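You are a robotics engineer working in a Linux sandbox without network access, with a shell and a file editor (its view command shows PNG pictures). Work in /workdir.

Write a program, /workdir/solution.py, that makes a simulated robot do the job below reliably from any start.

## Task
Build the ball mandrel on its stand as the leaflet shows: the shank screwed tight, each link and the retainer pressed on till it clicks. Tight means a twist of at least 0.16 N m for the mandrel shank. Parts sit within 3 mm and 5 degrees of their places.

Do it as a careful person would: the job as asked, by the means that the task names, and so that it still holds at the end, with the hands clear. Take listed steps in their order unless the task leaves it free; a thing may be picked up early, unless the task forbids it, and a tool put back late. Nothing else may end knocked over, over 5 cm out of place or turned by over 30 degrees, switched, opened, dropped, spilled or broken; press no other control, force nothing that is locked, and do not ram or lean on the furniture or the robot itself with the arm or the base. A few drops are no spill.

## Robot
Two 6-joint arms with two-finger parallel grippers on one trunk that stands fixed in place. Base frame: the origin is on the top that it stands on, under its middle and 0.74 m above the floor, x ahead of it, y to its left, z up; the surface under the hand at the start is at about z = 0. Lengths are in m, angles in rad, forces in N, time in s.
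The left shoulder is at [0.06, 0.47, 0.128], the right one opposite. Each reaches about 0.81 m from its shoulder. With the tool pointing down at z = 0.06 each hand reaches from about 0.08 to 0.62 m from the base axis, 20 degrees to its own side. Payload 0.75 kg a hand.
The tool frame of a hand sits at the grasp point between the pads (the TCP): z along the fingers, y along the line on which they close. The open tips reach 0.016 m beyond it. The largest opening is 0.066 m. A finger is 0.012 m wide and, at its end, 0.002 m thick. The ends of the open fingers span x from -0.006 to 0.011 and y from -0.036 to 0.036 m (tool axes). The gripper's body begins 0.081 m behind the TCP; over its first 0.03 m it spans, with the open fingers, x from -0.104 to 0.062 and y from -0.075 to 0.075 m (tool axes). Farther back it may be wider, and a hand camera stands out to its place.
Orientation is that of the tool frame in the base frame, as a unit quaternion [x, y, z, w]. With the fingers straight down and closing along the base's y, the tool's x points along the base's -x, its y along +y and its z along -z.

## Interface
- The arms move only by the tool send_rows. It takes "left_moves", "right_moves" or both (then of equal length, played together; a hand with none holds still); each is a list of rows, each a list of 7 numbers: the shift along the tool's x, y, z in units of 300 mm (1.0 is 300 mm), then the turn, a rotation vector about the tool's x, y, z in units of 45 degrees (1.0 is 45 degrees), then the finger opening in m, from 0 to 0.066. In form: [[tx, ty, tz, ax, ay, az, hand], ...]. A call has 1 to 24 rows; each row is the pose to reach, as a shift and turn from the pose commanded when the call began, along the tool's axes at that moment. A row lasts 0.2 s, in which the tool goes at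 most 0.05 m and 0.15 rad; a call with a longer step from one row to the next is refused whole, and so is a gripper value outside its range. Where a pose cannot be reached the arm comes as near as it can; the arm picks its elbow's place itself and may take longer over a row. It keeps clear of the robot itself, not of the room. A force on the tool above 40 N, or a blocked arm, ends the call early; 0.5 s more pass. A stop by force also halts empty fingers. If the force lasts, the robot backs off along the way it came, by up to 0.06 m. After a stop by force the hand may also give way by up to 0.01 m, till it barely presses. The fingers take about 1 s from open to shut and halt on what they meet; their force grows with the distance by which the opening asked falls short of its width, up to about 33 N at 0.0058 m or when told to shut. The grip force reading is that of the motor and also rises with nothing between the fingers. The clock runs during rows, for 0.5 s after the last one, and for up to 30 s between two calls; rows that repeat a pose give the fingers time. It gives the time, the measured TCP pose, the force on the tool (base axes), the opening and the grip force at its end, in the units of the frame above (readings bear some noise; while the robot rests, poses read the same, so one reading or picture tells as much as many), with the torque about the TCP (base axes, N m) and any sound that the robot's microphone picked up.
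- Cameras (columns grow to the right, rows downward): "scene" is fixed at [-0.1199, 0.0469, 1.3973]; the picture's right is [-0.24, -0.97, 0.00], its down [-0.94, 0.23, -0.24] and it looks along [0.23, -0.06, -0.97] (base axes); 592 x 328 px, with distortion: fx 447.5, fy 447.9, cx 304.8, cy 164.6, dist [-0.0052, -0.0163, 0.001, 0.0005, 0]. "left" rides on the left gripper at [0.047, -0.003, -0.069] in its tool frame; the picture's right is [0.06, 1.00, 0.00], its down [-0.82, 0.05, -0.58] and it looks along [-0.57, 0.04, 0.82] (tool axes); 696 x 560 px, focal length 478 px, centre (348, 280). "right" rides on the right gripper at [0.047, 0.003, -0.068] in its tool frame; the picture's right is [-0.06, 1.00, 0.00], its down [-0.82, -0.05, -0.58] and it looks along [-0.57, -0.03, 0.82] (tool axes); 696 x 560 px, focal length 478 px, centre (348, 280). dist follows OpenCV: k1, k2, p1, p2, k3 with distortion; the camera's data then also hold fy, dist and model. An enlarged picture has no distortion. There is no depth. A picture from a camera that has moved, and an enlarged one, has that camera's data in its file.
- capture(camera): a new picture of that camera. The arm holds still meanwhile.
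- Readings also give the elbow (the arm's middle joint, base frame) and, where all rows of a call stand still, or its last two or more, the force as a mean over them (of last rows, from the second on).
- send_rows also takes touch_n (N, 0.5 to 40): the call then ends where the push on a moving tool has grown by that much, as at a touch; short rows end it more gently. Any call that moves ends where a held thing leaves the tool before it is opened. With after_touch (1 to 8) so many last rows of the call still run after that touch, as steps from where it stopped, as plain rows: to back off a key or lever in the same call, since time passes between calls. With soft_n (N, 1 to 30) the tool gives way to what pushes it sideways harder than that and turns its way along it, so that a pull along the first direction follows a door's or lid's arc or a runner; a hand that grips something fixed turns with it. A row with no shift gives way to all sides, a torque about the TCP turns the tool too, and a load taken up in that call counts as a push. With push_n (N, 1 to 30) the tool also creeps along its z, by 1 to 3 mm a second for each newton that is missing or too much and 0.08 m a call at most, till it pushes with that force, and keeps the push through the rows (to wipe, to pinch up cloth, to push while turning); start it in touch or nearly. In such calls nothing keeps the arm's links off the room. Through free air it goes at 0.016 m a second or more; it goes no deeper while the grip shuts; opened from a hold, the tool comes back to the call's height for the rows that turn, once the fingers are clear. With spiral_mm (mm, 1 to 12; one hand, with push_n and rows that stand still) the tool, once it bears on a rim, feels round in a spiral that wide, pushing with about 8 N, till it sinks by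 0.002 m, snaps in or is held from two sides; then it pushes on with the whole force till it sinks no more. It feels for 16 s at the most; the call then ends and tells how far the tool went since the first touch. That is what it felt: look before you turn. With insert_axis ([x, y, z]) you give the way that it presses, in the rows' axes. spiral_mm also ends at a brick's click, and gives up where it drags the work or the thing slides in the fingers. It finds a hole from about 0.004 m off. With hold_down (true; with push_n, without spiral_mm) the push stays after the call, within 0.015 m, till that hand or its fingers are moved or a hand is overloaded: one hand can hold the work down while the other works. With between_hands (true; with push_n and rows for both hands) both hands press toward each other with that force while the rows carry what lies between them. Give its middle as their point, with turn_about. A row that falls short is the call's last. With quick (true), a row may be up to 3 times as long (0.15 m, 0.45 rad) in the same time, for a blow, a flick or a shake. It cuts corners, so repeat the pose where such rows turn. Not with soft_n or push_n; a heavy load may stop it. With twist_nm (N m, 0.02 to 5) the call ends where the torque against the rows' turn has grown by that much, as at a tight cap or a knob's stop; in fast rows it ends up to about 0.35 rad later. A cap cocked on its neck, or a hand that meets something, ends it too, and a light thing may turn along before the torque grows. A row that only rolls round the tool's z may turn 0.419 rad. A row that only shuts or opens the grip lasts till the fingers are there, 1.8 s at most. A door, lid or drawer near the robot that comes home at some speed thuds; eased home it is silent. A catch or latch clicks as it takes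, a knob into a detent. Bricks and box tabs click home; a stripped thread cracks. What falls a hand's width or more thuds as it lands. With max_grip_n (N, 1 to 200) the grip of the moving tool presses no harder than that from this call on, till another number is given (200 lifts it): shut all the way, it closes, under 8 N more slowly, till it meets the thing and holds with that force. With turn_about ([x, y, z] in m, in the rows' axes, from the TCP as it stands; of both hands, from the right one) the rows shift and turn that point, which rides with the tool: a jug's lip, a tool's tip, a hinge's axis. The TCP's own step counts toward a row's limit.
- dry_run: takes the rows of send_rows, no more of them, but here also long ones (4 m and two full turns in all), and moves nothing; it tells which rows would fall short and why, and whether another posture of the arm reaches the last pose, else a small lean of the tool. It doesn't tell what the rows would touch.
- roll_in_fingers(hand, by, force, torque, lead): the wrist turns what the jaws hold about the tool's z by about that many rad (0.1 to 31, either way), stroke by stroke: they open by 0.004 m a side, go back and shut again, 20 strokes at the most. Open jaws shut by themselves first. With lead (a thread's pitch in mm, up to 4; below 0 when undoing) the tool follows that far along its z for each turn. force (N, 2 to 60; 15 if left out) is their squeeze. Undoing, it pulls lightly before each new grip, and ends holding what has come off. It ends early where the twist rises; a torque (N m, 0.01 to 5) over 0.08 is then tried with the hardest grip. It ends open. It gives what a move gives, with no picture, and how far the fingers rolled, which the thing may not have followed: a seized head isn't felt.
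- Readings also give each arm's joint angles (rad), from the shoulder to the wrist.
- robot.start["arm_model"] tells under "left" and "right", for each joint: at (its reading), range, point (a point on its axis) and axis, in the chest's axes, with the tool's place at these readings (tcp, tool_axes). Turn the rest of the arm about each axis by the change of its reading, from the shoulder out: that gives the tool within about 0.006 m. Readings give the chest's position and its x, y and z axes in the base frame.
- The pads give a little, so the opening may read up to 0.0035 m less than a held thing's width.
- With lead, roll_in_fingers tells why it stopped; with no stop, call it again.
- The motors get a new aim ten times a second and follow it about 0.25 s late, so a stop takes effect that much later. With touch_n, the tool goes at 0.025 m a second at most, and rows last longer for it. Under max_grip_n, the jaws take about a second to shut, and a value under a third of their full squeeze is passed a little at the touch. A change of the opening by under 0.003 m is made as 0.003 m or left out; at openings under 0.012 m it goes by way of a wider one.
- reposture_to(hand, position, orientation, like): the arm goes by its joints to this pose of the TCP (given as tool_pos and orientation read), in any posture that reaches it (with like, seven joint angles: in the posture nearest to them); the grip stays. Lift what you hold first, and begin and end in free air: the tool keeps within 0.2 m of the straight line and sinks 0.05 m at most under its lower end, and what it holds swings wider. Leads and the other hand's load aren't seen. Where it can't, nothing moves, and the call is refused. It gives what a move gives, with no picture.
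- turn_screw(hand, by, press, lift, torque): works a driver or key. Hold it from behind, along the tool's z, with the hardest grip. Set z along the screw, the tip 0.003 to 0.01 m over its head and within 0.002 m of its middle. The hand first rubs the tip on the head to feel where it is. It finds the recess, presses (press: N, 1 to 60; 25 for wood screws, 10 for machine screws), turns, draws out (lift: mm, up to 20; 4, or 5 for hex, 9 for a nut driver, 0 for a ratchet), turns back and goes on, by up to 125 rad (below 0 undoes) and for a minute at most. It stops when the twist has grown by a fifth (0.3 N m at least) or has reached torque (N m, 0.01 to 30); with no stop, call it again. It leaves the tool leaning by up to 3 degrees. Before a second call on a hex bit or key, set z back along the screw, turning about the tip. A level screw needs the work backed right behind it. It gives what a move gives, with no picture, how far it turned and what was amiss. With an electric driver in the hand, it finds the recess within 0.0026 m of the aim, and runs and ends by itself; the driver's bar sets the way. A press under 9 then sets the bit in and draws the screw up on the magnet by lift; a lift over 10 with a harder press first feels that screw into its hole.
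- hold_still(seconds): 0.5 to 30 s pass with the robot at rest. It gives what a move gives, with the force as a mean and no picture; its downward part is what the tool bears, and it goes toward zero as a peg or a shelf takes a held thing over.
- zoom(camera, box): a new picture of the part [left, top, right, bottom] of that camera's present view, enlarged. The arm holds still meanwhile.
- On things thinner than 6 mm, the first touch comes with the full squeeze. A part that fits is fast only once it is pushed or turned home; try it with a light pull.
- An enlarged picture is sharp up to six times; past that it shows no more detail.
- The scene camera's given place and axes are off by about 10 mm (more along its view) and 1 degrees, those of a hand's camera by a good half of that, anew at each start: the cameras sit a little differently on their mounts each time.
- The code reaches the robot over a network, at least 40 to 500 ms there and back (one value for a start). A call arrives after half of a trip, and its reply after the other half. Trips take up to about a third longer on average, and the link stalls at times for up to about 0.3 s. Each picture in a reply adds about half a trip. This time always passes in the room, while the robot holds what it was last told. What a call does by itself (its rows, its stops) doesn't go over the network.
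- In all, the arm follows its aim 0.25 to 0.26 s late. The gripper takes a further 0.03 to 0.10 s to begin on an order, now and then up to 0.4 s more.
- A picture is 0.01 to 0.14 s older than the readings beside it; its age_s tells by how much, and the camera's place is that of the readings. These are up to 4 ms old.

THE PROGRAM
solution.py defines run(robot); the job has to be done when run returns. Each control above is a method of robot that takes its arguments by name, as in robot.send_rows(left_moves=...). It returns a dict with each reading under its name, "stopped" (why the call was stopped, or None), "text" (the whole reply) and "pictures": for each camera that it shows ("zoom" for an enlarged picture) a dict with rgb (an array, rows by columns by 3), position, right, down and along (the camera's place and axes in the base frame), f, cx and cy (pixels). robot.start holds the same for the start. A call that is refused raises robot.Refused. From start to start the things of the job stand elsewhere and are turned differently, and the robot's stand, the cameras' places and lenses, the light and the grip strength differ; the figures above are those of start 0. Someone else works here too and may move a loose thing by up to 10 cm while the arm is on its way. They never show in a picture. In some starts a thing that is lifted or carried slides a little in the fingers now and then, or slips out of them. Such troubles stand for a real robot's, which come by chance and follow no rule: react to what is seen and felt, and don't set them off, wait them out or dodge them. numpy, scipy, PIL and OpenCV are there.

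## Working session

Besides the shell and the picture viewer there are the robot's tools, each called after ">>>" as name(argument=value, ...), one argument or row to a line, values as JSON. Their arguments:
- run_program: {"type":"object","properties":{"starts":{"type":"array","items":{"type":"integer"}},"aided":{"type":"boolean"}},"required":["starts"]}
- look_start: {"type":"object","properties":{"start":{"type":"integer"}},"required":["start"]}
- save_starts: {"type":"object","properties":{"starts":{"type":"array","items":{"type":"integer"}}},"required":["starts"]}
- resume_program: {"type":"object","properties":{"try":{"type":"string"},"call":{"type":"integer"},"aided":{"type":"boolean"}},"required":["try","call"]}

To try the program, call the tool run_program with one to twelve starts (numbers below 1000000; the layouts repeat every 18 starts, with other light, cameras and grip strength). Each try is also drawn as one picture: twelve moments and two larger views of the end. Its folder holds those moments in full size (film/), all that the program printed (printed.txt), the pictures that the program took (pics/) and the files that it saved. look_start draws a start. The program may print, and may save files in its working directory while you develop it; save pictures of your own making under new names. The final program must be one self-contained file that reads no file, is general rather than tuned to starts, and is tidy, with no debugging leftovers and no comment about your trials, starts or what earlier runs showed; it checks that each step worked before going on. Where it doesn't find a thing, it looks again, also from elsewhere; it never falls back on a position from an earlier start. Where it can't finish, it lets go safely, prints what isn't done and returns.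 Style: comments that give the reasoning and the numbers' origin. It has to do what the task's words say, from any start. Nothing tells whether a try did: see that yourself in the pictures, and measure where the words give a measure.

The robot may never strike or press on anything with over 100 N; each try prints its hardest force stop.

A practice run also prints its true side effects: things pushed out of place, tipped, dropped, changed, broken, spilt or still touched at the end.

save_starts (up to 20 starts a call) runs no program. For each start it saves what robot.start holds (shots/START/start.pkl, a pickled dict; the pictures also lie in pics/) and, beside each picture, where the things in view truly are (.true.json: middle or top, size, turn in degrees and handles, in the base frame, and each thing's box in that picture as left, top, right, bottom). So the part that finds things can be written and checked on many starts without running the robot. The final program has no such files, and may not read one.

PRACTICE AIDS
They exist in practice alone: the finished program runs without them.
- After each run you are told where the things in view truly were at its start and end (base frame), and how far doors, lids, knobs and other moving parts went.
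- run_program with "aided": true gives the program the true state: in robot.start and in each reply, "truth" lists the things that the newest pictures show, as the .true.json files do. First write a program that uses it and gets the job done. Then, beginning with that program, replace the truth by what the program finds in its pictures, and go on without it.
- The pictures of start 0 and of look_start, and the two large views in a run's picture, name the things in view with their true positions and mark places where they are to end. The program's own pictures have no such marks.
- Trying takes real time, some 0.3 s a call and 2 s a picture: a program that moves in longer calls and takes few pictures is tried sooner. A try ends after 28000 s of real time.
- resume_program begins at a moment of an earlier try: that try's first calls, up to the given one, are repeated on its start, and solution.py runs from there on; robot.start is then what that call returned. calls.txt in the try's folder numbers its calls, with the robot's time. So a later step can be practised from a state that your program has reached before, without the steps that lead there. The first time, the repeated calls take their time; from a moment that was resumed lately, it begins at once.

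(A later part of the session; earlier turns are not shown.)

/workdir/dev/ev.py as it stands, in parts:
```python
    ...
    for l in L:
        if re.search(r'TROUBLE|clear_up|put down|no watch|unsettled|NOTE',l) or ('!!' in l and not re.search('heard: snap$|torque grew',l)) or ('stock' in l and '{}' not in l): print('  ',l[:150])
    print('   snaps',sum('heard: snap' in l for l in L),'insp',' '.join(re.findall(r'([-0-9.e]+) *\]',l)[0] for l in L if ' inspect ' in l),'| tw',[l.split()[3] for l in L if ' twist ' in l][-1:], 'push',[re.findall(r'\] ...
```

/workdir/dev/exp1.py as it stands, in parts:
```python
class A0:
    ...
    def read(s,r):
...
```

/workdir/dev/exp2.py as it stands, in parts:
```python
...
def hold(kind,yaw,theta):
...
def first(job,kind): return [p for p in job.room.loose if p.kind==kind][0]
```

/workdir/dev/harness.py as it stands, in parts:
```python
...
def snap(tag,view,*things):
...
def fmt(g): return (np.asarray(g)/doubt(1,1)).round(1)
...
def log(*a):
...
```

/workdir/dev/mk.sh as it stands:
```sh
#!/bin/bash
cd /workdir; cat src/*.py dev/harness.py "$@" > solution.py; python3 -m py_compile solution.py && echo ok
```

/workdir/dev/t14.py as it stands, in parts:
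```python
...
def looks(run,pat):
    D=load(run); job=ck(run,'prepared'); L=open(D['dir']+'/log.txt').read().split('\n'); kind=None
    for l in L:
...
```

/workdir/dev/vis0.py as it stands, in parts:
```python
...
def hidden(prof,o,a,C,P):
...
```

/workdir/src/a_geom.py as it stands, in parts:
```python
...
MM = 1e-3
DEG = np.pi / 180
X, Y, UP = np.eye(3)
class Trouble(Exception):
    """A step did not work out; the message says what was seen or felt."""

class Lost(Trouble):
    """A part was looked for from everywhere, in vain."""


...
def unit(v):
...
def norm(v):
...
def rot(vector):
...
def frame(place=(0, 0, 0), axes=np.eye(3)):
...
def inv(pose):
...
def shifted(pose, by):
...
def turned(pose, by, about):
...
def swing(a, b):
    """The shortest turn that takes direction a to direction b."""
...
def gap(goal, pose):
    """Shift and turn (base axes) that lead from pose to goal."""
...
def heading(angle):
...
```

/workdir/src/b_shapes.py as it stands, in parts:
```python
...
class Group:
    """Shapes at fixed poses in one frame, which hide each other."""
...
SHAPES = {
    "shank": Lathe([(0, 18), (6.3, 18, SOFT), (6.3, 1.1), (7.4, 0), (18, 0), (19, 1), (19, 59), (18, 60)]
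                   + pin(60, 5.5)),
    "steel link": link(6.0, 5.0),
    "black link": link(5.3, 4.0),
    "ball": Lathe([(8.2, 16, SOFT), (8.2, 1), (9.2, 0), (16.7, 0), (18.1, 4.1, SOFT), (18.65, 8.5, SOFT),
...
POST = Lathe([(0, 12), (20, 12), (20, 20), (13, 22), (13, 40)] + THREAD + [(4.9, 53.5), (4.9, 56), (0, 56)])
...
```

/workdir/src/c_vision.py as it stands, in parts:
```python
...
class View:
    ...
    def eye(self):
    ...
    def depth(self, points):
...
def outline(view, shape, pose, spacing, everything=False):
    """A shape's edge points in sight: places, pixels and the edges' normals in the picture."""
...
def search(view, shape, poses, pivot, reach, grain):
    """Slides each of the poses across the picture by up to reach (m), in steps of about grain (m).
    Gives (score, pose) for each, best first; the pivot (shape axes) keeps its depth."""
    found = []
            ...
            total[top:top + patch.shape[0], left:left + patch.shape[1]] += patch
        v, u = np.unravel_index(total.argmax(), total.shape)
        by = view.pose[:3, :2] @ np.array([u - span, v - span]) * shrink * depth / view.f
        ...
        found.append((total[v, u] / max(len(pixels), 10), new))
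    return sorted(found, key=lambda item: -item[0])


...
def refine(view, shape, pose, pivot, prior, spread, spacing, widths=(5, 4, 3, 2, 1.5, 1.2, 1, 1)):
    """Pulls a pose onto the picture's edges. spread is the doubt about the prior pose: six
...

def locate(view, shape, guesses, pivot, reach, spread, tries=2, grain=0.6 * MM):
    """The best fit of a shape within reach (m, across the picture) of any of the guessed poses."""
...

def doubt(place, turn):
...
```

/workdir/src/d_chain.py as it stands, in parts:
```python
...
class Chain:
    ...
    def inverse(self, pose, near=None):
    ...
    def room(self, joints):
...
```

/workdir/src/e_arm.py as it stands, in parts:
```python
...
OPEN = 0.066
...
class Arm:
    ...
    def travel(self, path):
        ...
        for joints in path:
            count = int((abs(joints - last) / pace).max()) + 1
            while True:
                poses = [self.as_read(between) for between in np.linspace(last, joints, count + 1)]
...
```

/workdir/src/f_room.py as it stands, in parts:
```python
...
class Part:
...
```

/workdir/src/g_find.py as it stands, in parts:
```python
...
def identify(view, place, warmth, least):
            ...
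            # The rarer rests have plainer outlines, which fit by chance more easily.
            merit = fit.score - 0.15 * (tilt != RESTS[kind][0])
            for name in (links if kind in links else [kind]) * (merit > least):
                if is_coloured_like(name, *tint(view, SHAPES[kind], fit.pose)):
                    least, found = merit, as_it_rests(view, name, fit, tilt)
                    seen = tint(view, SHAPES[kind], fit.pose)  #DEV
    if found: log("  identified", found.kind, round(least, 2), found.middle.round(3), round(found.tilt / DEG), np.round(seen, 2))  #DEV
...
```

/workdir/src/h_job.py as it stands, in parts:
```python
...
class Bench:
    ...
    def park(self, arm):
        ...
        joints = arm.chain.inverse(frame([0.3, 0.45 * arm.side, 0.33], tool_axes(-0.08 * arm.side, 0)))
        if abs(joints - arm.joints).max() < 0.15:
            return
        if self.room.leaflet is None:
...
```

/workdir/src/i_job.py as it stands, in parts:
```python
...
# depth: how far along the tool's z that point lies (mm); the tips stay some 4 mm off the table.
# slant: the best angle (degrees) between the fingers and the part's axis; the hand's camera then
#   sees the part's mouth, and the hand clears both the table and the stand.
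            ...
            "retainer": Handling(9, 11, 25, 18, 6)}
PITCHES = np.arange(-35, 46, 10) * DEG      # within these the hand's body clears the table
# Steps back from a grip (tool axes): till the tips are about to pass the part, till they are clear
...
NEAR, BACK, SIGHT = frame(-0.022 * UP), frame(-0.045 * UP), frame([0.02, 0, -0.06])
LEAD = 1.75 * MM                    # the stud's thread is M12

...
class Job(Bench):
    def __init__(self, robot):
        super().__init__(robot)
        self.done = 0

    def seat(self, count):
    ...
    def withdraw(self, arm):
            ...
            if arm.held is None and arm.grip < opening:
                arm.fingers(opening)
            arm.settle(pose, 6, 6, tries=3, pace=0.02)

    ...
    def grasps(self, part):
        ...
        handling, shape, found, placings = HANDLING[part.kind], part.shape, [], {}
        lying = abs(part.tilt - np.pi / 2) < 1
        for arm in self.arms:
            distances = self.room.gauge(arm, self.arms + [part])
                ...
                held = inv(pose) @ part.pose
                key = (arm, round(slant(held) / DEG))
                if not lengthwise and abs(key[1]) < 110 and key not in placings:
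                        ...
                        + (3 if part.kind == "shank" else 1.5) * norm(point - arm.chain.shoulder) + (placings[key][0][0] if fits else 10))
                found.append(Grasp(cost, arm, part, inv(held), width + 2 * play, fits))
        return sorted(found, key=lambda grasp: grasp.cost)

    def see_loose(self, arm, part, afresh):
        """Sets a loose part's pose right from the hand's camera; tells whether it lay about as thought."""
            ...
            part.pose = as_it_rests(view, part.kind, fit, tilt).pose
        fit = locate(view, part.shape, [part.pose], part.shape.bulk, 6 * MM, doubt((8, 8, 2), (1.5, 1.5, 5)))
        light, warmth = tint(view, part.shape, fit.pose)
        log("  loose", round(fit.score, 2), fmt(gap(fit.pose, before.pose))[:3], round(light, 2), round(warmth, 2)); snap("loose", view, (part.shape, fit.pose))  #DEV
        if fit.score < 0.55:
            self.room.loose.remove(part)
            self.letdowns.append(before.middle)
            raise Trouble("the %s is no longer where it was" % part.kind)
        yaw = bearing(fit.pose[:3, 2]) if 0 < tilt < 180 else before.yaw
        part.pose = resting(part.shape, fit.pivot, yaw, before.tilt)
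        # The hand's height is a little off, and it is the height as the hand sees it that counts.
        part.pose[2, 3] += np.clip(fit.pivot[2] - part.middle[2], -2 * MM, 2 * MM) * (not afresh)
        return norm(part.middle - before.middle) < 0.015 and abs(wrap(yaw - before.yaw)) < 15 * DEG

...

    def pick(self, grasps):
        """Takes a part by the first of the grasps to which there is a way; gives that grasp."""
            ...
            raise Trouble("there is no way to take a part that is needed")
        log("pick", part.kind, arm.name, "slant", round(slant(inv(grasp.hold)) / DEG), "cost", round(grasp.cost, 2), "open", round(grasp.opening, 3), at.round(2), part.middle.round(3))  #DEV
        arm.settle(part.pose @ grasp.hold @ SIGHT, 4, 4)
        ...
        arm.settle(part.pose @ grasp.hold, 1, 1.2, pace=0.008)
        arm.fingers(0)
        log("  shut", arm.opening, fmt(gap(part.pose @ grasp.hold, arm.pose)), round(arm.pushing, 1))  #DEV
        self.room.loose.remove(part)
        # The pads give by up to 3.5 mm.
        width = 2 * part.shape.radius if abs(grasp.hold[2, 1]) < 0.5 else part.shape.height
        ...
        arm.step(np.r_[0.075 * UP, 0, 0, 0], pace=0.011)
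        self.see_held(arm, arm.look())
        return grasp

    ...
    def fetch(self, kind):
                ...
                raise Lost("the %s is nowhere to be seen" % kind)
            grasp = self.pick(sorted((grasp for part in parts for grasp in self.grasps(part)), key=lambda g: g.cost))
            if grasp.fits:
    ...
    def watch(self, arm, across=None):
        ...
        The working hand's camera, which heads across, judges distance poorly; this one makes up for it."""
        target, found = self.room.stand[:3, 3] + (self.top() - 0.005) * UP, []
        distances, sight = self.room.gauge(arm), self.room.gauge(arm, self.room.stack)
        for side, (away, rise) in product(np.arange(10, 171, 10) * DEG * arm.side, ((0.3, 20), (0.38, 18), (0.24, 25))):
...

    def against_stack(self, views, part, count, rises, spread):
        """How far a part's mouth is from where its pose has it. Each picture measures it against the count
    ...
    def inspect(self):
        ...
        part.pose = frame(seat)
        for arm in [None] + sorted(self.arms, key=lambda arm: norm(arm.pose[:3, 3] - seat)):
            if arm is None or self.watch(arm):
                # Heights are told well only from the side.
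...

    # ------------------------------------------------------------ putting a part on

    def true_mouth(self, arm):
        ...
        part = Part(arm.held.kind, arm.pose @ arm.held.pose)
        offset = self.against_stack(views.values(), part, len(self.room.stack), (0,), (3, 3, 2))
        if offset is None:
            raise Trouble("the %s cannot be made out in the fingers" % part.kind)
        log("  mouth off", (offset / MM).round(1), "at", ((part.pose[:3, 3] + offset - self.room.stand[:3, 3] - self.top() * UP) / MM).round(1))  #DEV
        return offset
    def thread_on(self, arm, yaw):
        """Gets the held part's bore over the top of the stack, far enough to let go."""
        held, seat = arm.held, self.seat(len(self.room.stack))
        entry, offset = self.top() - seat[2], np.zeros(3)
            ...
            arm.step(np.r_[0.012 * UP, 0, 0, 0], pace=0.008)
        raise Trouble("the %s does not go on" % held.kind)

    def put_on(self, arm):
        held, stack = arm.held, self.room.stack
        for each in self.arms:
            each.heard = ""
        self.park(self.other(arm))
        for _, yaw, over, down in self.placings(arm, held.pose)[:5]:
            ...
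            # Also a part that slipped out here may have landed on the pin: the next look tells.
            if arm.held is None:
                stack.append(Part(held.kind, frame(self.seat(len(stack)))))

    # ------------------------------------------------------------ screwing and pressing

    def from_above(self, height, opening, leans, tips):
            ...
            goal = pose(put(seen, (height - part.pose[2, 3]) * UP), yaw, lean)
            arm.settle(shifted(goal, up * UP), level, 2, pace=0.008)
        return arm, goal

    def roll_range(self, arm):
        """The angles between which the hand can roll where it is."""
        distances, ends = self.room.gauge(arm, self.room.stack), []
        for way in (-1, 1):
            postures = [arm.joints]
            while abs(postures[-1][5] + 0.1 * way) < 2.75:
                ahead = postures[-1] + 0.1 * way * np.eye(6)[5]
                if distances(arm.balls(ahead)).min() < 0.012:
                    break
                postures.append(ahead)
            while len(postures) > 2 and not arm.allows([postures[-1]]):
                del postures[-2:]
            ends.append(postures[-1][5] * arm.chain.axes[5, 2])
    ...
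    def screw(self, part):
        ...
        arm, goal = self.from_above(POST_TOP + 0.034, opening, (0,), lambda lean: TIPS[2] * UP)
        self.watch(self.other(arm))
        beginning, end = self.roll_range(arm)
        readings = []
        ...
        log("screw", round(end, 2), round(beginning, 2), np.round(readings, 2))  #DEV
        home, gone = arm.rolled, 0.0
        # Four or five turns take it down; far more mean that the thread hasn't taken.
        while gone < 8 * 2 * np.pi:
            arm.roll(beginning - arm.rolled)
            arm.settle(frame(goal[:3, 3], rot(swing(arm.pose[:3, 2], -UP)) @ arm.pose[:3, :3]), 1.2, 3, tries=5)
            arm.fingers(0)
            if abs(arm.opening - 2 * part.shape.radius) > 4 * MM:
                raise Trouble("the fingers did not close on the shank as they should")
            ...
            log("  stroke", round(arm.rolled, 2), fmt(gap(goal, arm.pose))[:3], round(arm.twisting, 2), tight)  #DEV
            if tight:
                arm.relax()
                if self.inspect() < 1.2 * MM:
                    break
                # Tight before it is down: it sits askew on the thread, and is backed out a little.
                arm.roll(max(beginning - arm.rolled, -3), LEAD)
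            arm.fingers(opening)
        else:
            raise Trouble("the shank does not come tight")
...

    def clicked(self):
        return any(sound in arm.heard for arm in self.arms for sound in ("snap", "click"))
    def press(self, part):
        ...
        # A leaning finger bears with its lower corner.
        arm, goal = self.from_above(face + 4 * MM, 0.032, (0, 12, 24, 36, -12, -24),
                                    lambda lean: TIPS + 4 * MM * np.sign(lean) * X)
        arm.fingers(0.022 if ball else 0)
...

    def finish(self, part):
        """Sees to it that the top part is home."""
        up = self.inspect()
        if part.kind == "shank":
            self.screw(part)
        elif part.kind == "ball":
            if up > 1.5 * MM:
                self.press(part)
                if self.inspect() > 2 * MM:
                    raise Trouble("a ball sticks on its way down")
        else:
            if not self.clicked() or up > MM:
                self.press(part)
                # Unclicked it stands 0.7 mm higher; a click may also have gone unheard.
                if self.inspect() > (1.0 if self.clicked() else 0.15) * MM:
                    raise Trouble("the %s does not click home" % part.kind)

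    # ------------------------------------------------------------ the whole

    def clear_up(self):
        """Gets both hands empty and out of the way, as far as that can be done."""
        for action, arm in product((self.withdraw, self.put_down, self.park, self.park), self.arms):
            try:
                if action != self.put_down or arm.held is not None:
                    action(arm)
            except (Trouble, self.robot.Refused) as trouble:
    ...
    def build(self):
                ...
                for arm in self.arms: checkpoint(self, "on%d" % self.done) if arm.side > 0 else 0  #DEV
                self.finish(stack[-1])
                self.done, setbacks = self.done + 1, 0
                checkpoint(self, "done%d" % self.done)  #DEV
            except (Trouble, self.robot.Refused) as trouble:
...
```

View /workdir/tmp/a.png

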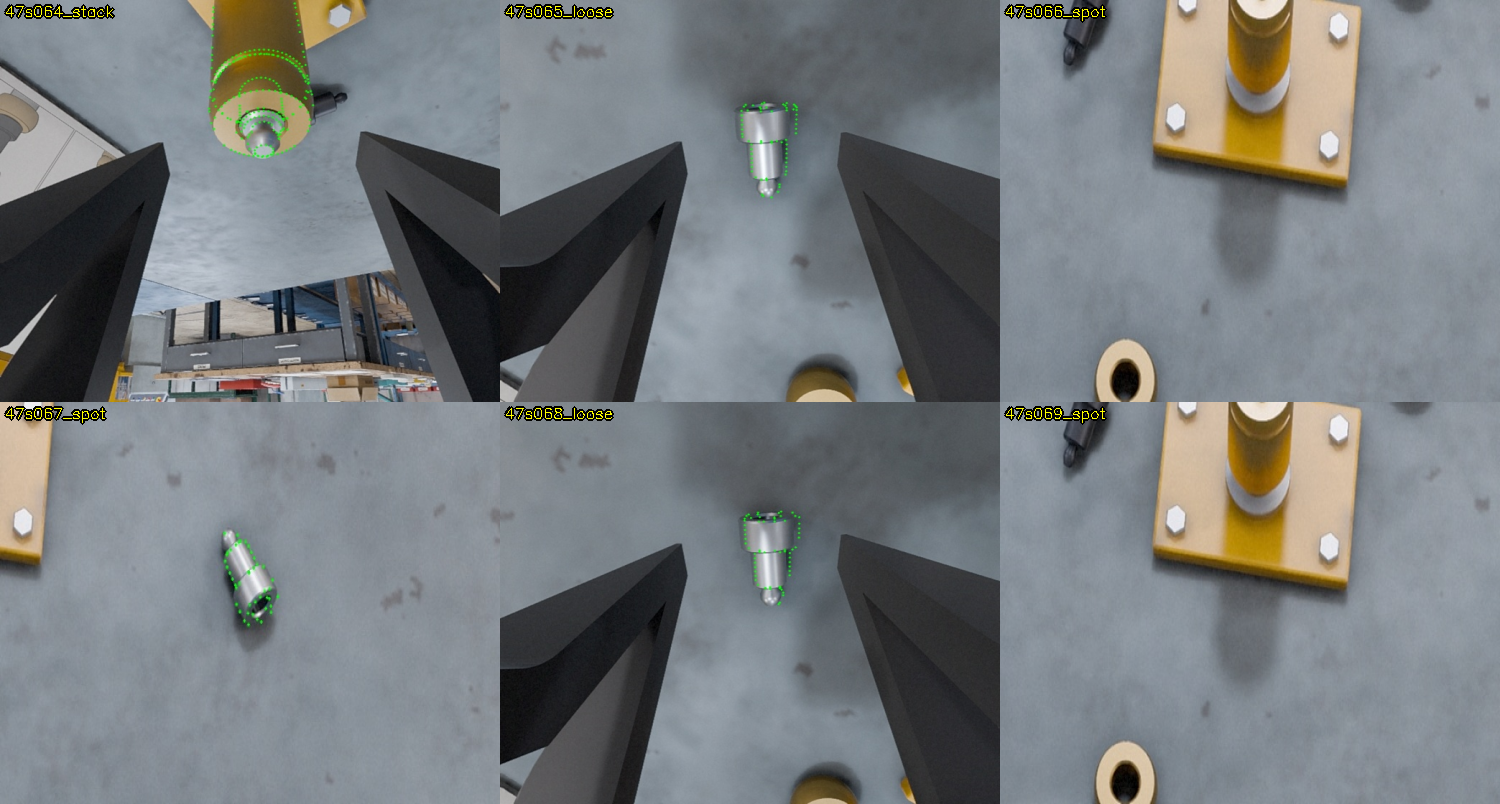

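```bash
cd /workdir && sed -i "s/job=ck(run,'prepared');/job=ck(run,'prepared')[1];/" dev/t14.py && python3 dev/t14.py
```

```text
 356  632.4   loose 0.51 [-0.9  3.  -3.4] 0.42 0.05 | 0.73 [ 0.2489 -0.2645  0.0113]
-4 0.49 [ 1.6 -2.3 -5.4  0.5 -0.9 -2.9] -4 0.39 [ 1.9 -2.8 -1.7  1.5 -2.4 -2. ] 
-3 0.73 [ 0.   0.  -3.   0.4 -0.6  0. ] -3 0.42 [ 1.9 -2.8 -1.3  1.5 -2.4 -2. ] 
-2 0.73 [ 0.   0.  -3.   0.4 -0.6  0. ] -2 0.73 [ 0.   0.  -3.   0.4 -0.6  0. ] 
-1 0.73 [ 0.   0.  -3.   0.4 -0.6  0. ] -1 0.73 [ 0.   0.  -3.   0.4 -0.6  0. ] 
0 0.73 [ 0.   0.  -3.   0.4 -0.6  0. ] 0 0.73 [ 0.   0.  -3.   0.4 -0.6  0. ] 
1 0.73 [ 0.   0.  -3.   0.4 -0.6  0. ] 1 0.73 [ 0.   0.  -3.   0.4 -0.6  0.1] 
2 0.51 [-1.6  2.2 -3.2  1.1 -1.7 -1.9] 2 0.51 [-1.6  2.1 -3.2  1.  -1.6 -1.7] 
 364  650.5   loose 0.52 [-0.6  2.3 -4.5] 0.42 0.05 | 0.72 [ 0.249  -0.2648  0.0113]
-4 0.35 [ 2.3 -3.2 -2.6  1.8 -2.6 -0.5] -4 0.35 [ 2.2 -3.2 -2.6  1.8 -2.6 -0.5] 
-3 0.71 [ 0.1  0.1 -3.5  0.4 -0.6  0.1] -3 0.45 [ 1.  -1.4 -3.3  1.  -2.  -4.9] 
-2 0.71 [ 0.1  0.1 -3.5  0.4 -0.6  0.1] -2 0.71 [ 0.1  0.1 -3.5  0.4 -0.6  0.1] 
-1 0.71 [ 0.1  0.1 -3.5  0.4 -0.6  0.1] -1 0.71 [ 0.1  0.1 -3.6  0.4 -0.6  0.1] 
0 0.71 [ 0.1  0.1 -3.5  0.4 -0.6  0.1] 0 0.71 [ 0.1  0.1 -3.5  0.4 -0.6  0.1] 
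1 0.71 [ 0.1  0.1 -3.5  0.4 -0.6  0.1] 1 0.71 [ 0.1  0.1 -3.5  0.4 -0.6  0.1] 
2 0.49 [-1.4  2.  -4.2  1.  -1.6 -1.6] 2 0.49 [-1.3  1.9 -4.2  0.7 -1.2 -1.3] 
```

```bash
cd /workdir && python3 - <<'EOF'
def sub(path, *pairs):
    s=open(path).read()
    for a,b in pairs:
        assert s.count(a)==1,(path,a,s.count(a))
        s=s.replace(a,b)
    open(path,'w').write(s)
open('dev/ed.py','w').write('''def sub(path, *pairs):
    s=open(path).read()
    for a,b in pairs:
        assert s.count(a)==1,(path,a,s.count(a))
        s=s.replace(a,b)
    open(path,'w').write(s)
def between(path,a,b,new):
    s=open(path).read(); assert s.count(a)==1,(a,s.count(a)); i=s.index(a); j=s.index(b,i)
    open(path,'w').write(s[:i]+new+s[j:])
''')
import sys; sys.path.insert(0,'dev')
from ed import *
between('src/c_vision.py','        v, u = np.unravel_index(total.argmax(), total.shape)','    return sorted(found, key=lambda item: -item[0])','''        peaks = np.argwhere(total == cv2.dilate(total, np.ones((3, 3), np.uint8)))
        for v, u in peaks[np.argsort(-total[tuple(peaks.T)])[:3 if len(poses) < 4 else 1]]:
            by = view.pose[:3, :2] @ np.array([u - span, v - span]) * shrink * depth / view.f
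            # The part is turned with the ray that leads to it, so that it looks the same there.
            new = turned(shifted(pose, by), swing(middle - view.eye, middle + by - view.eye), middle + by)
            found.append((total[v, u] / max(len(pixels), 10), new))
''')
sub('src/c_vision.py',('''    Gives (score, pose) for each, best first; the pivot (shape axes) keeps its depth."""''','''    Gives the best (score, pose) pairs, best first; the pivot (shape axes) keeps its depth."""'''),
 ('spread, tries=2, grain','spread, tries=3, grain'))
sub('src/g_find.py',('''            merit = fit.score - 0.15 * (tilt != RESTS[kind][0])
''','''            merit = fit.score - 0.15 * (tilt != RESTS[kind][0])
            # So does the sliver of a part that would mostly be hidden.
            in_sight, whole = (len(outline(view, SHAPES[kind], fit.pose, 2 * MM, every)[0]) for every in (False, True))
            merit *= min(1, in_sight / (0.75 * whole + 1))
'''))
sub('src/e_arm.py',('''            count = int((abs(joints - last) / pace).max()) + 1
''','''            # The straighter the elbow, the larger the force that its friction reads as.
            bend = np.clip((min(joints[2], last[2]) - self.chain.lean) / 0.7, 0.4, 1)
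            count = int((abs(joints - last) / pace / bend).max()) + 1
'''))
sub('src/h_job.py',('''        if abs(joints - arm.joints).max() < 0.15:
''','''        if arm.held is None:
            arm.grip = OPEN
        if abs(joints - arm.joints).max() < 0.15:
'''))
J='src/i_job.py'
between(J,'# slant: the best angle','PITCHES =','''# slants: the least, best and greatest angle (degrees) between the fingers and the part's axis. At the
#   best one the hand's camera sees the part's mouth; beyond the others the fingers meet the stack.
# seat: the height (mm) of the face that carries the next part.
# free: how far (mm) it goes over the top of the stack before it meets a close fit.
# caught: how much farther (mm) it has to go to stay there when let go.
Handling = namedtuple("Handling", "pads depth slants seat free caught")
HANDLING = {"shank": Handling(34, 8, (-110, 68, 110), 60, 0, 5.5),
            "ball": Handling(9, 11, (-110, 25, 110), 18, 10, 2),
            "steel link": Handling(10, 9.5, (-92, 78, 85), 14, 0, 6),
            "black link": Handling(10, 9.5, (-92, 78, 85), 14, 0, 6),
            "retainer": Handling(9, 11, (-92, 25, 85), 18, 0, 6)}
''')
between(J,'                key = (arm, round(slant(held) / DEG))','                found.append(Grasp(','''                angle = round(slant(held) / DEG)
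                if not lengthwise and least < angle < most and (arm, angle) not in placings:
                    placings[arm, angle] = self.placings(arm, held)
                fits = not lengthwise and bool(placings.get((arm, angle)))
                cost = (abs(abs(angle) - best) / 30 + 1.0 * (angle < -10) + awkwardness(stops[0])
                        + 40 * max(0, 0.02 - hand) + 100 * max(0, 0.015 - fingers - play)
                        + (3 if part.kind == "shank" else 1.5) * norm(point - arm.chain.shoulder)
                        + (placings[arm, angle][0][0] if fits else 10))
''')
sub(J,('''        lying = abs(part.tilt - np.pi / 2) < 1
''','''        lying, (least, best, most) = abs(part.tilt - np.pi / 2) < 1, handling.slants
'''),
('''        fit = locate(view, part.shape, [part.pose], part.shape.bulk, 6 * MM, doubt((8, 8, 2), (1.5, 1.5, 5)))
''','''        spread = doubt((8, 8, 2), (1.5, 1.5, 5))
        fit = max(locate(view, part.shape, [part.pose], part.shape.bulk, 6 * MM, spread),
                  refine(view, part.shape, part.pose, part.shape.bulk, part.pose, spread, 0.7 * MM), key=support)
'''),
('''            self.room.loose.remove(part)
            self.letdowns.append(before.middle)
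            raise Trouble("the %s is no longer where it was" % part.kind)
''','''            part.pose = before.pose
            self.doubt(part)
            raise Trouble("the %s is no longer where it was" % part.kind)
'''),
('''    def see_loose(self''','''    def doubt(self, part):
        """Forgets a loose part; it takes a better fit to believe in one there again."""
        self.room.loose.remove(part)
        self.letdowns.append(part.middle)

    def see_loose(self'''))
between(J,'    def pick(self, grasps):','        log("pick"','''    def shut_on(self, arm, part, width):
        arm.fingers(0)
        # The pads give by up to 3.5 mm.
        if not -5 * MM < arm.opening - width < 2 * MM:
            raise Trouble("the fingers did not close on the %s as they should" % part.kind)

    def pick(self, parts):
        """Takes one of the parts by the best grasp to which there is a way; gives that grasp."""
        for grasp in sorted((grasp for part in parts for grasp in self.grasps(part)), key=lambda g: g.cost)[:12]:
            arm, part = grasp.arm, grasp.part
            self.park(self.other(arm))
            arm.grip = min(grasp.opening, OPEN)
            before, at = (arm.chain.inverse(part.pose @ grasp.hold @ back) for back in (SIGHT, np.eye(4)))
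            if self.room.go(arm, before, [at]):
                break
        else:
            for part in parts:
                self.doubt(part)
            raise Trouble("there is no way to take the %s" % parts[0].kind)
''')
between(J,'''        arm.fingers(0)
        log("  shut"''','        self.see_held(arm, arm.look())\n        return grasp','''        self.room.loose.remove(part)
        self.shut_on(arm, part, 2 * part.shape.radius if abs(grasp.hold[2, 1]) < 0.5 else part.shape.height)
        log("  shut", arm.opening, fmt(gap(part.pose @ grasp.hold, arm.pose)), round(arm.pushing, 1))  #DEV
        arm.held, arm.exit = Part(part.kind, inv(arm.pose) @ part.pose), None
        # Far out, a lift straight up would stretch the arm further.
        inward = unit((arm.chain.shoulder - part.middle) * [1, 1, 0]) * np.clip(1.1 - arm.joints[2], 0, 0.4) * 0.05
        arm.step(np.r_[0.075 * UP + inward, 0, 0, 0], pace=0.011)
''')
sub(J,('''self.pick(sorted((grasp for part in parts for grasp in self.grasps(part)), key=lambda g: g.cost))''','self.pick(parts)'),
('''        target, found = self.room.stand[:3, 3] + (self.top() - 0.005) * UP, []
''','''        target, found, arm.grip = self.room.stand[:3, 3] + (self.top() - 0.005) * UP, [], OPEN
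'''))
between(J,'    def against_stack(self','    # ------------------------------------------------------------ putting a part on','''    def against_stack(self, views, part, count, guesses, spread):
        """How far a part's mouth is from where its pose has it, and how its axis lies; None if it isn't at
        any of the guessed poses. Each picture measures it against the count parts under it, so that the
        camera's own place doesn't matter."""
        members = [(POST, self.room.stand)] + [(under.shape, under.pose) for under in self.room.stack[:count]]
        stack, mouth = Group(members[-3:]), part.pose[:3, 3]
        pivot = self.seat(count) + 5 * MM * UP
        weight, pull, fits = np.diag(1 / (np.array(spread) * MM) ** 2), np.zeros(3), []
        for view in views:
            fingers, view.blockers = view.blockers, view.blockers + [(part.shape, part.pose)]
            base = locate(view, stack, [frame()], pivot, 8 * MM, doubt(2, 0.7))
            view.blockers = fingers + [(stack, base.pose)]
            fit = locate(view, part.shape, guesses, 4 * MM * UP, 7 * MM, doubt(2, 2), tries=3 + len(guesses) // 8)
            seen = (fit.pose[:3, 3] - mouth) - (base.pivot - pivot)
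            log("   view", round(base.score, 2), round(fit.score, 2), "len", round(base.length / MM), round(fit.length / MM), "stack", ((base.pivot - pivot) / MM).round(1), "seen", (seen / MM).round(1), "tilt", (swing(part.pose[:3, 2], fit.pose[:3, 2]) / DEG).round(1)); snap("stack", view, (stack, base.pose), (part.shape, fit.pose))  #DEV
            view.blockers = fingers
            if base.score > 0.45 and min(base.length, fit.length) > 0.04:
                fits.append(fit)
                if fit.score > 0.4:
                    # Good to 0.35 mm across the line of sight, and to 3 per cent along it.
                    along = np.outer(*[unit(mouth - view.eye)] * 2)
                    trust = (np.eye(3) - along) / (0.35 * MM) ** 2 + along / (0.03 * norm(mouth - view.eye)) ** 2
                    weight, pull = weight + trust, pull + trust @ seen
        if not fits:
            raise Hidden("the stack cannot be made out")
        best = max(fits, key=lambda fit: fit.score)
        return (np.linalg.solve(weight, pull), best.pose[:3, 2]) if best.score > 0.4 else None

    def inspect(self):
        """How far the top part stands over its seat. If it isn't there, it counts as loose again."""
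        stack, absent = self.room.stack, False
        part, seat = stack[-1], self.seat(len(stack) - 1)
        part.pose = frame(seat)
        upright = [frame(seat + rise * MM * UP) for rise in (0, 8, 16)]
        askew = [frame(seat + rise * MM * UP, rot(tilt * DEG * heading(way * DEG)))
                 for rise, tilt, way in product((6, 14, 21), (10, 22), range(0, 360, 45))]
        idle = sorted((arm for arm in self.arms if arm.exit is None), key=lambda arm: norm(arm.pose[:3, 3] - seat))
        for arm in [None] + idle:
            if arm is None or self.watch(arm):
                # Heights are told well only from the side.
                views = self.views(seat[2] + 0.01, 45 * DEG).values()
                try:
                    found = (self.against_stack(views, part, len(stack) - 1, upright, (0.7, 0.7, 8))
                             or self.against_stack(views, part, len(stack) - 1, askew, (2, 2, 8)))
                except Hidden:
                    continue
                absent = found is None
                if not absent:
                    offset, axis = found
                    log("  inspect", part.kind, round(np.arccos(axis[2]) / DEG), (offset / MM).round(2))  #DEV
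                    part.pose = frame(seat + max(offset[2], 0) * UP)
                    if offset[2] > 4 * MM and axis[2] < np.cos(7 * DEG):
                        part.pose = frame(seat + offset, rot(swing(UP, axis)))
                    return offset[2]
        if not absent:
            raise Trouble("the %s on the stack cannot be made out" % part.kind)
        stack.pop()
        raise Trouble("the %s did not stay on" % part.kind)

''')
sub('src/a_geom.py',('''class Lost(Trouble):''','''class Hidden(Trouble):
    """The pictures don't show what was to be measured."""


class Lost(Trouble):'''))
sub(J,('''        offset = self.against_stack(views.values(), part, len(self.room.stack), (0,), (3, 3, 2))
        if offset is None:
            raise Trouble("the %s cannot be made out in the fingers" % part.kind)
''','''        found = self.against_stack(views.values(), part, len(self.room.stack), [part.pose], (3, 3, 2))
        if found is None:
            raise Trouble("the %s cannot be made out in the fingers" % part.kind)
        offset = found[0]
'''))
between(J,'        held, seat = arm.held, self.seat(len(self.room.stack))','        raise Trouble("the %s does not go on"','''        held, seat, handling = arm.held, self.seat(len(self.room.stack)), HANDLING[arm.held.kind]
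        top, offset = self.top() - seat[2], np.zeros(3)
        entry = top - handling.free * MM
        # The chamfers catch from 2 mm off. If they don't, the aim is varied by about half that.
        for attempt, aside in enumerate([0 * X, 0 * X, X, -X, Y, -Y]):
            for _ in range(3):
                arm.settle(carrying(held.pose, seat - offset + (top + 8 * MM) * UP, yaw), 1.5, 2, pace=0.008)
                last, offset = offset, self.true_mouth(arm)
                if norm(offset - last) < 3 * MM and abs(arm.miss(carrying(held.pose, seat, yaw))[3:5]).max() < 3 * DEG:
                    break
            self.lower(arm, carrying(held.pose, seat - offset + 1.3 * MM * aside, yaw), entry, 4 + attempt)
            mouth = self.true_mouth(arm) + (arm.pose @ held.pose)[:3, 3] - seat
            if entry - mouth[2] > handling.caught * MM and norm(mouth[:2]) < 3.5 * MM:
                return
            arm.step(np.r_[(top - mouth[2] + 8 * MM) * UP, 0, 0, 0], pace=0.008)
''')
sub(J,('''            arm.settle(shifted(goal, up * UP), level, 2, pace=0.008)
        return arm, goal
''','''            arm.settle(shifted(goal, up * UP), level, 2, pace=0.008)
        part.pose = seen
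        return arm, goal

    def take_off(self, part):
        """Lifts the top part off again, so that it is put on afresh."""
        handling, width = HANDLING[part.kind], 2 * part.shape.radius
        arm, _ = self.from_above(part.pose[2, 3] + handling.pads * MM, width + 0.016, LEANS,
                                 lambda lean: [TIPS[0], 0, handling.depth * MM])
        self.shut_on(arm, part, width)
        arm.held = Part(part.kind, inv(arm.pose) @ part.pose)
        arm.step(np.r_[0.045 * UP, 0, 0, 0], pace=0.005)
        arm.exit = None
        self.room.stack.pop()
'''),
('''0.032, (0, 12, 24, 36, -12, -24),
                                    lambda''','''0.032, LEANS, lambda'''),
('''LEAD = 1.75''','''LEANS = (0, 12, 24, 36, -12, -24)   # degrees, for a hand that comes down over the stack
LEAD = 1.75'''),
('''            arm.fingers(0)
            if abs(arm.opening - 2 * part.shape.radius) > 4 * MM:
                raise Trouble("the fingers did not close on the shank as they should")
''','''            self.shut_on(arm, part, 2 * part.shape.radius)
'''))
between(J,'    def finish(self, part):','    # ------------------------------------------------------------ the whole','''    def finish(self, part):
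        """Sees to it that the top part is home; tells False if it had to be taken off again."""
        up = self.inspect()
        if part.tilt > 0:
            self.take_off(part)
            return False
        if part.kind == "shank":
            self.screw(part)
        elif part.kind == "ball":
            if up > 1.5 * MM:
                self.press(part)
                if self.inspect() > 2 * MM:
                    self.take_off(part)
                    return False
        else:
            # Unclicked it stands only 0.7 mm higher, so the sound has to tell.
            if up > 2.5 * MM:
                self.listen()
            if not self.clicked():
                self.press(part)
                if self.inspect() > 2.5 * MM or not self.clicked():
                    raise Trouble("the %s does not click home" % part.kind)
        return True

''')
sub(J,('''        for each in self.arms:
            each.heard = ""
''','''        self.listen()
'''),
('''    def clicked(self):''','''    def listen(self):
        for arm in self.arms:
            arm.heard = ""

    def clicked(self):'''),
('''                self.finish(stack[-1])
                self.done, setbacks = self.done + 1, 0
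''','''                if self.finish(stack[-1]):
                    self.done, setbacks = self.done + 1, 0
                else:
                    log("NOTE taken off")  #DEV
                    setbacks += 1
                    if setbacks > 7:
                        raise Trouble("the %s sticks on its way down" % ORDER[self.done])
'''))
EOF
dev/mk.sh
```

```text
ok
```

```bash
cd /workdir && python3 - <<'EOF'
import sys; sys.path.insert(0,'dev')
from ed import *
J='src/i_job.py'
sub(J,('''"""How far the top part stands over its seat. If it isn't there, it counts as loose again."""''','''"""How far the top part stands over its seat: infinitely far if it isn't there."""'''),
('''        idle = sorted((arm for arm in self.arms if arm.exit is None), key=lambda arm: norm(arm.pose[:3, 3] - seat))
        for arm in [None] + idle:
''','''        for arm in [None] + sorted(self.arms, key=lambda arm: norm(arm.pose[:3, 3] - seat)):
'''),
('''        stack.pop()
        raise Trouble("the %s did not stay on" % part.kind)
''','''        return np.inf
'''),
('''        self.watch(self.other(arm))
        beginning, end''','''        beginning, end'''),
('''        home, gone = arm.rolled, 0.0
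''','''        home, gone = arm.rolled, 0.0
        if self.came_tight:
            # It came tight before it was down: it sits askew on the thread, and is backed out first.
            self.shut_on(arm, part, 2 * part.shape.radius)
            arm.roll(beginning - arm.rolled, LEAD)
            arm.fingers(opening)
'''),
('''        self.done = 0
''','''        self.done, self.came_tight = 0, False
'''),
('''                if self.finish(stack[-1]):
                    self.done, setbacks = self.done + 1, 0
                else:
                    log("NOTE taken off")  #DEV
                    setbacks += 1
                    if setbacks > 7:
                        raise Trouble("the %s sticks on its way down" % ORDER[self.done])
''','''                self.finish(stack[-1])
                self.done, setbacks = self.done + 1, 0
'''))
between(J,'''            if tight:
                arm.relax()''','''        arm.fingers(opening)
        arm.roll(home''','''            if tight:
                self.came_tight = True
                arm.relax()
                break
            arm.fingers(opening)
        else:
            raise Trouble("the shank does not come tight")
''')
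between(J,'    def finish(self, part):','    # ------------------------------------------------------------ the whole','''    def finish(self, part):
        """Sees to it that the top part is home."""
        up = self.inspect()
        if up == np.inf:
            self.room.stack.pop()
            raise Trouble("the %s did not stay on" % part.kind)
        if part.tilt > 0:
            self.take_off(part)
            raise Trouble("the %s sat askew" % part.kind)
        if part.kind == "shank":
            self.screw(part)
            if self.inspect() > 1.5 * MM:
                raise Trouble("the shank is tight before it is down")
        elif part.kind == "ball":
            if up > 1.5 * MM:
                self.press(part)
                if self.inspect() > 2 * MM:
                    self.take_off(part)
                    raise Trouble("a ball stuck on its way down")
        else:
            # Unclicked it stands only 0.7 mm higher, so the sound has to tell.
            if up > 2.5 * MM:
                self.listen()
            if not self.clicked():
                self.press(part)
                if self.inspect() > 2.5 * MM or not self.clicked():
                    raise Trouble("the %s does not click home" % part.kind)

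''')
EOF
sed -i "s/'heard: snap\$|torque grew'/'heard: snap( \\\\||\$)|torque grew'/; s/sum('heard: snap' in l for l in L)/sum(l.count('snap') for l in L if 'heard:' in l)/" dev/ev.py; dev/mk.sh
```

```text
ok
```

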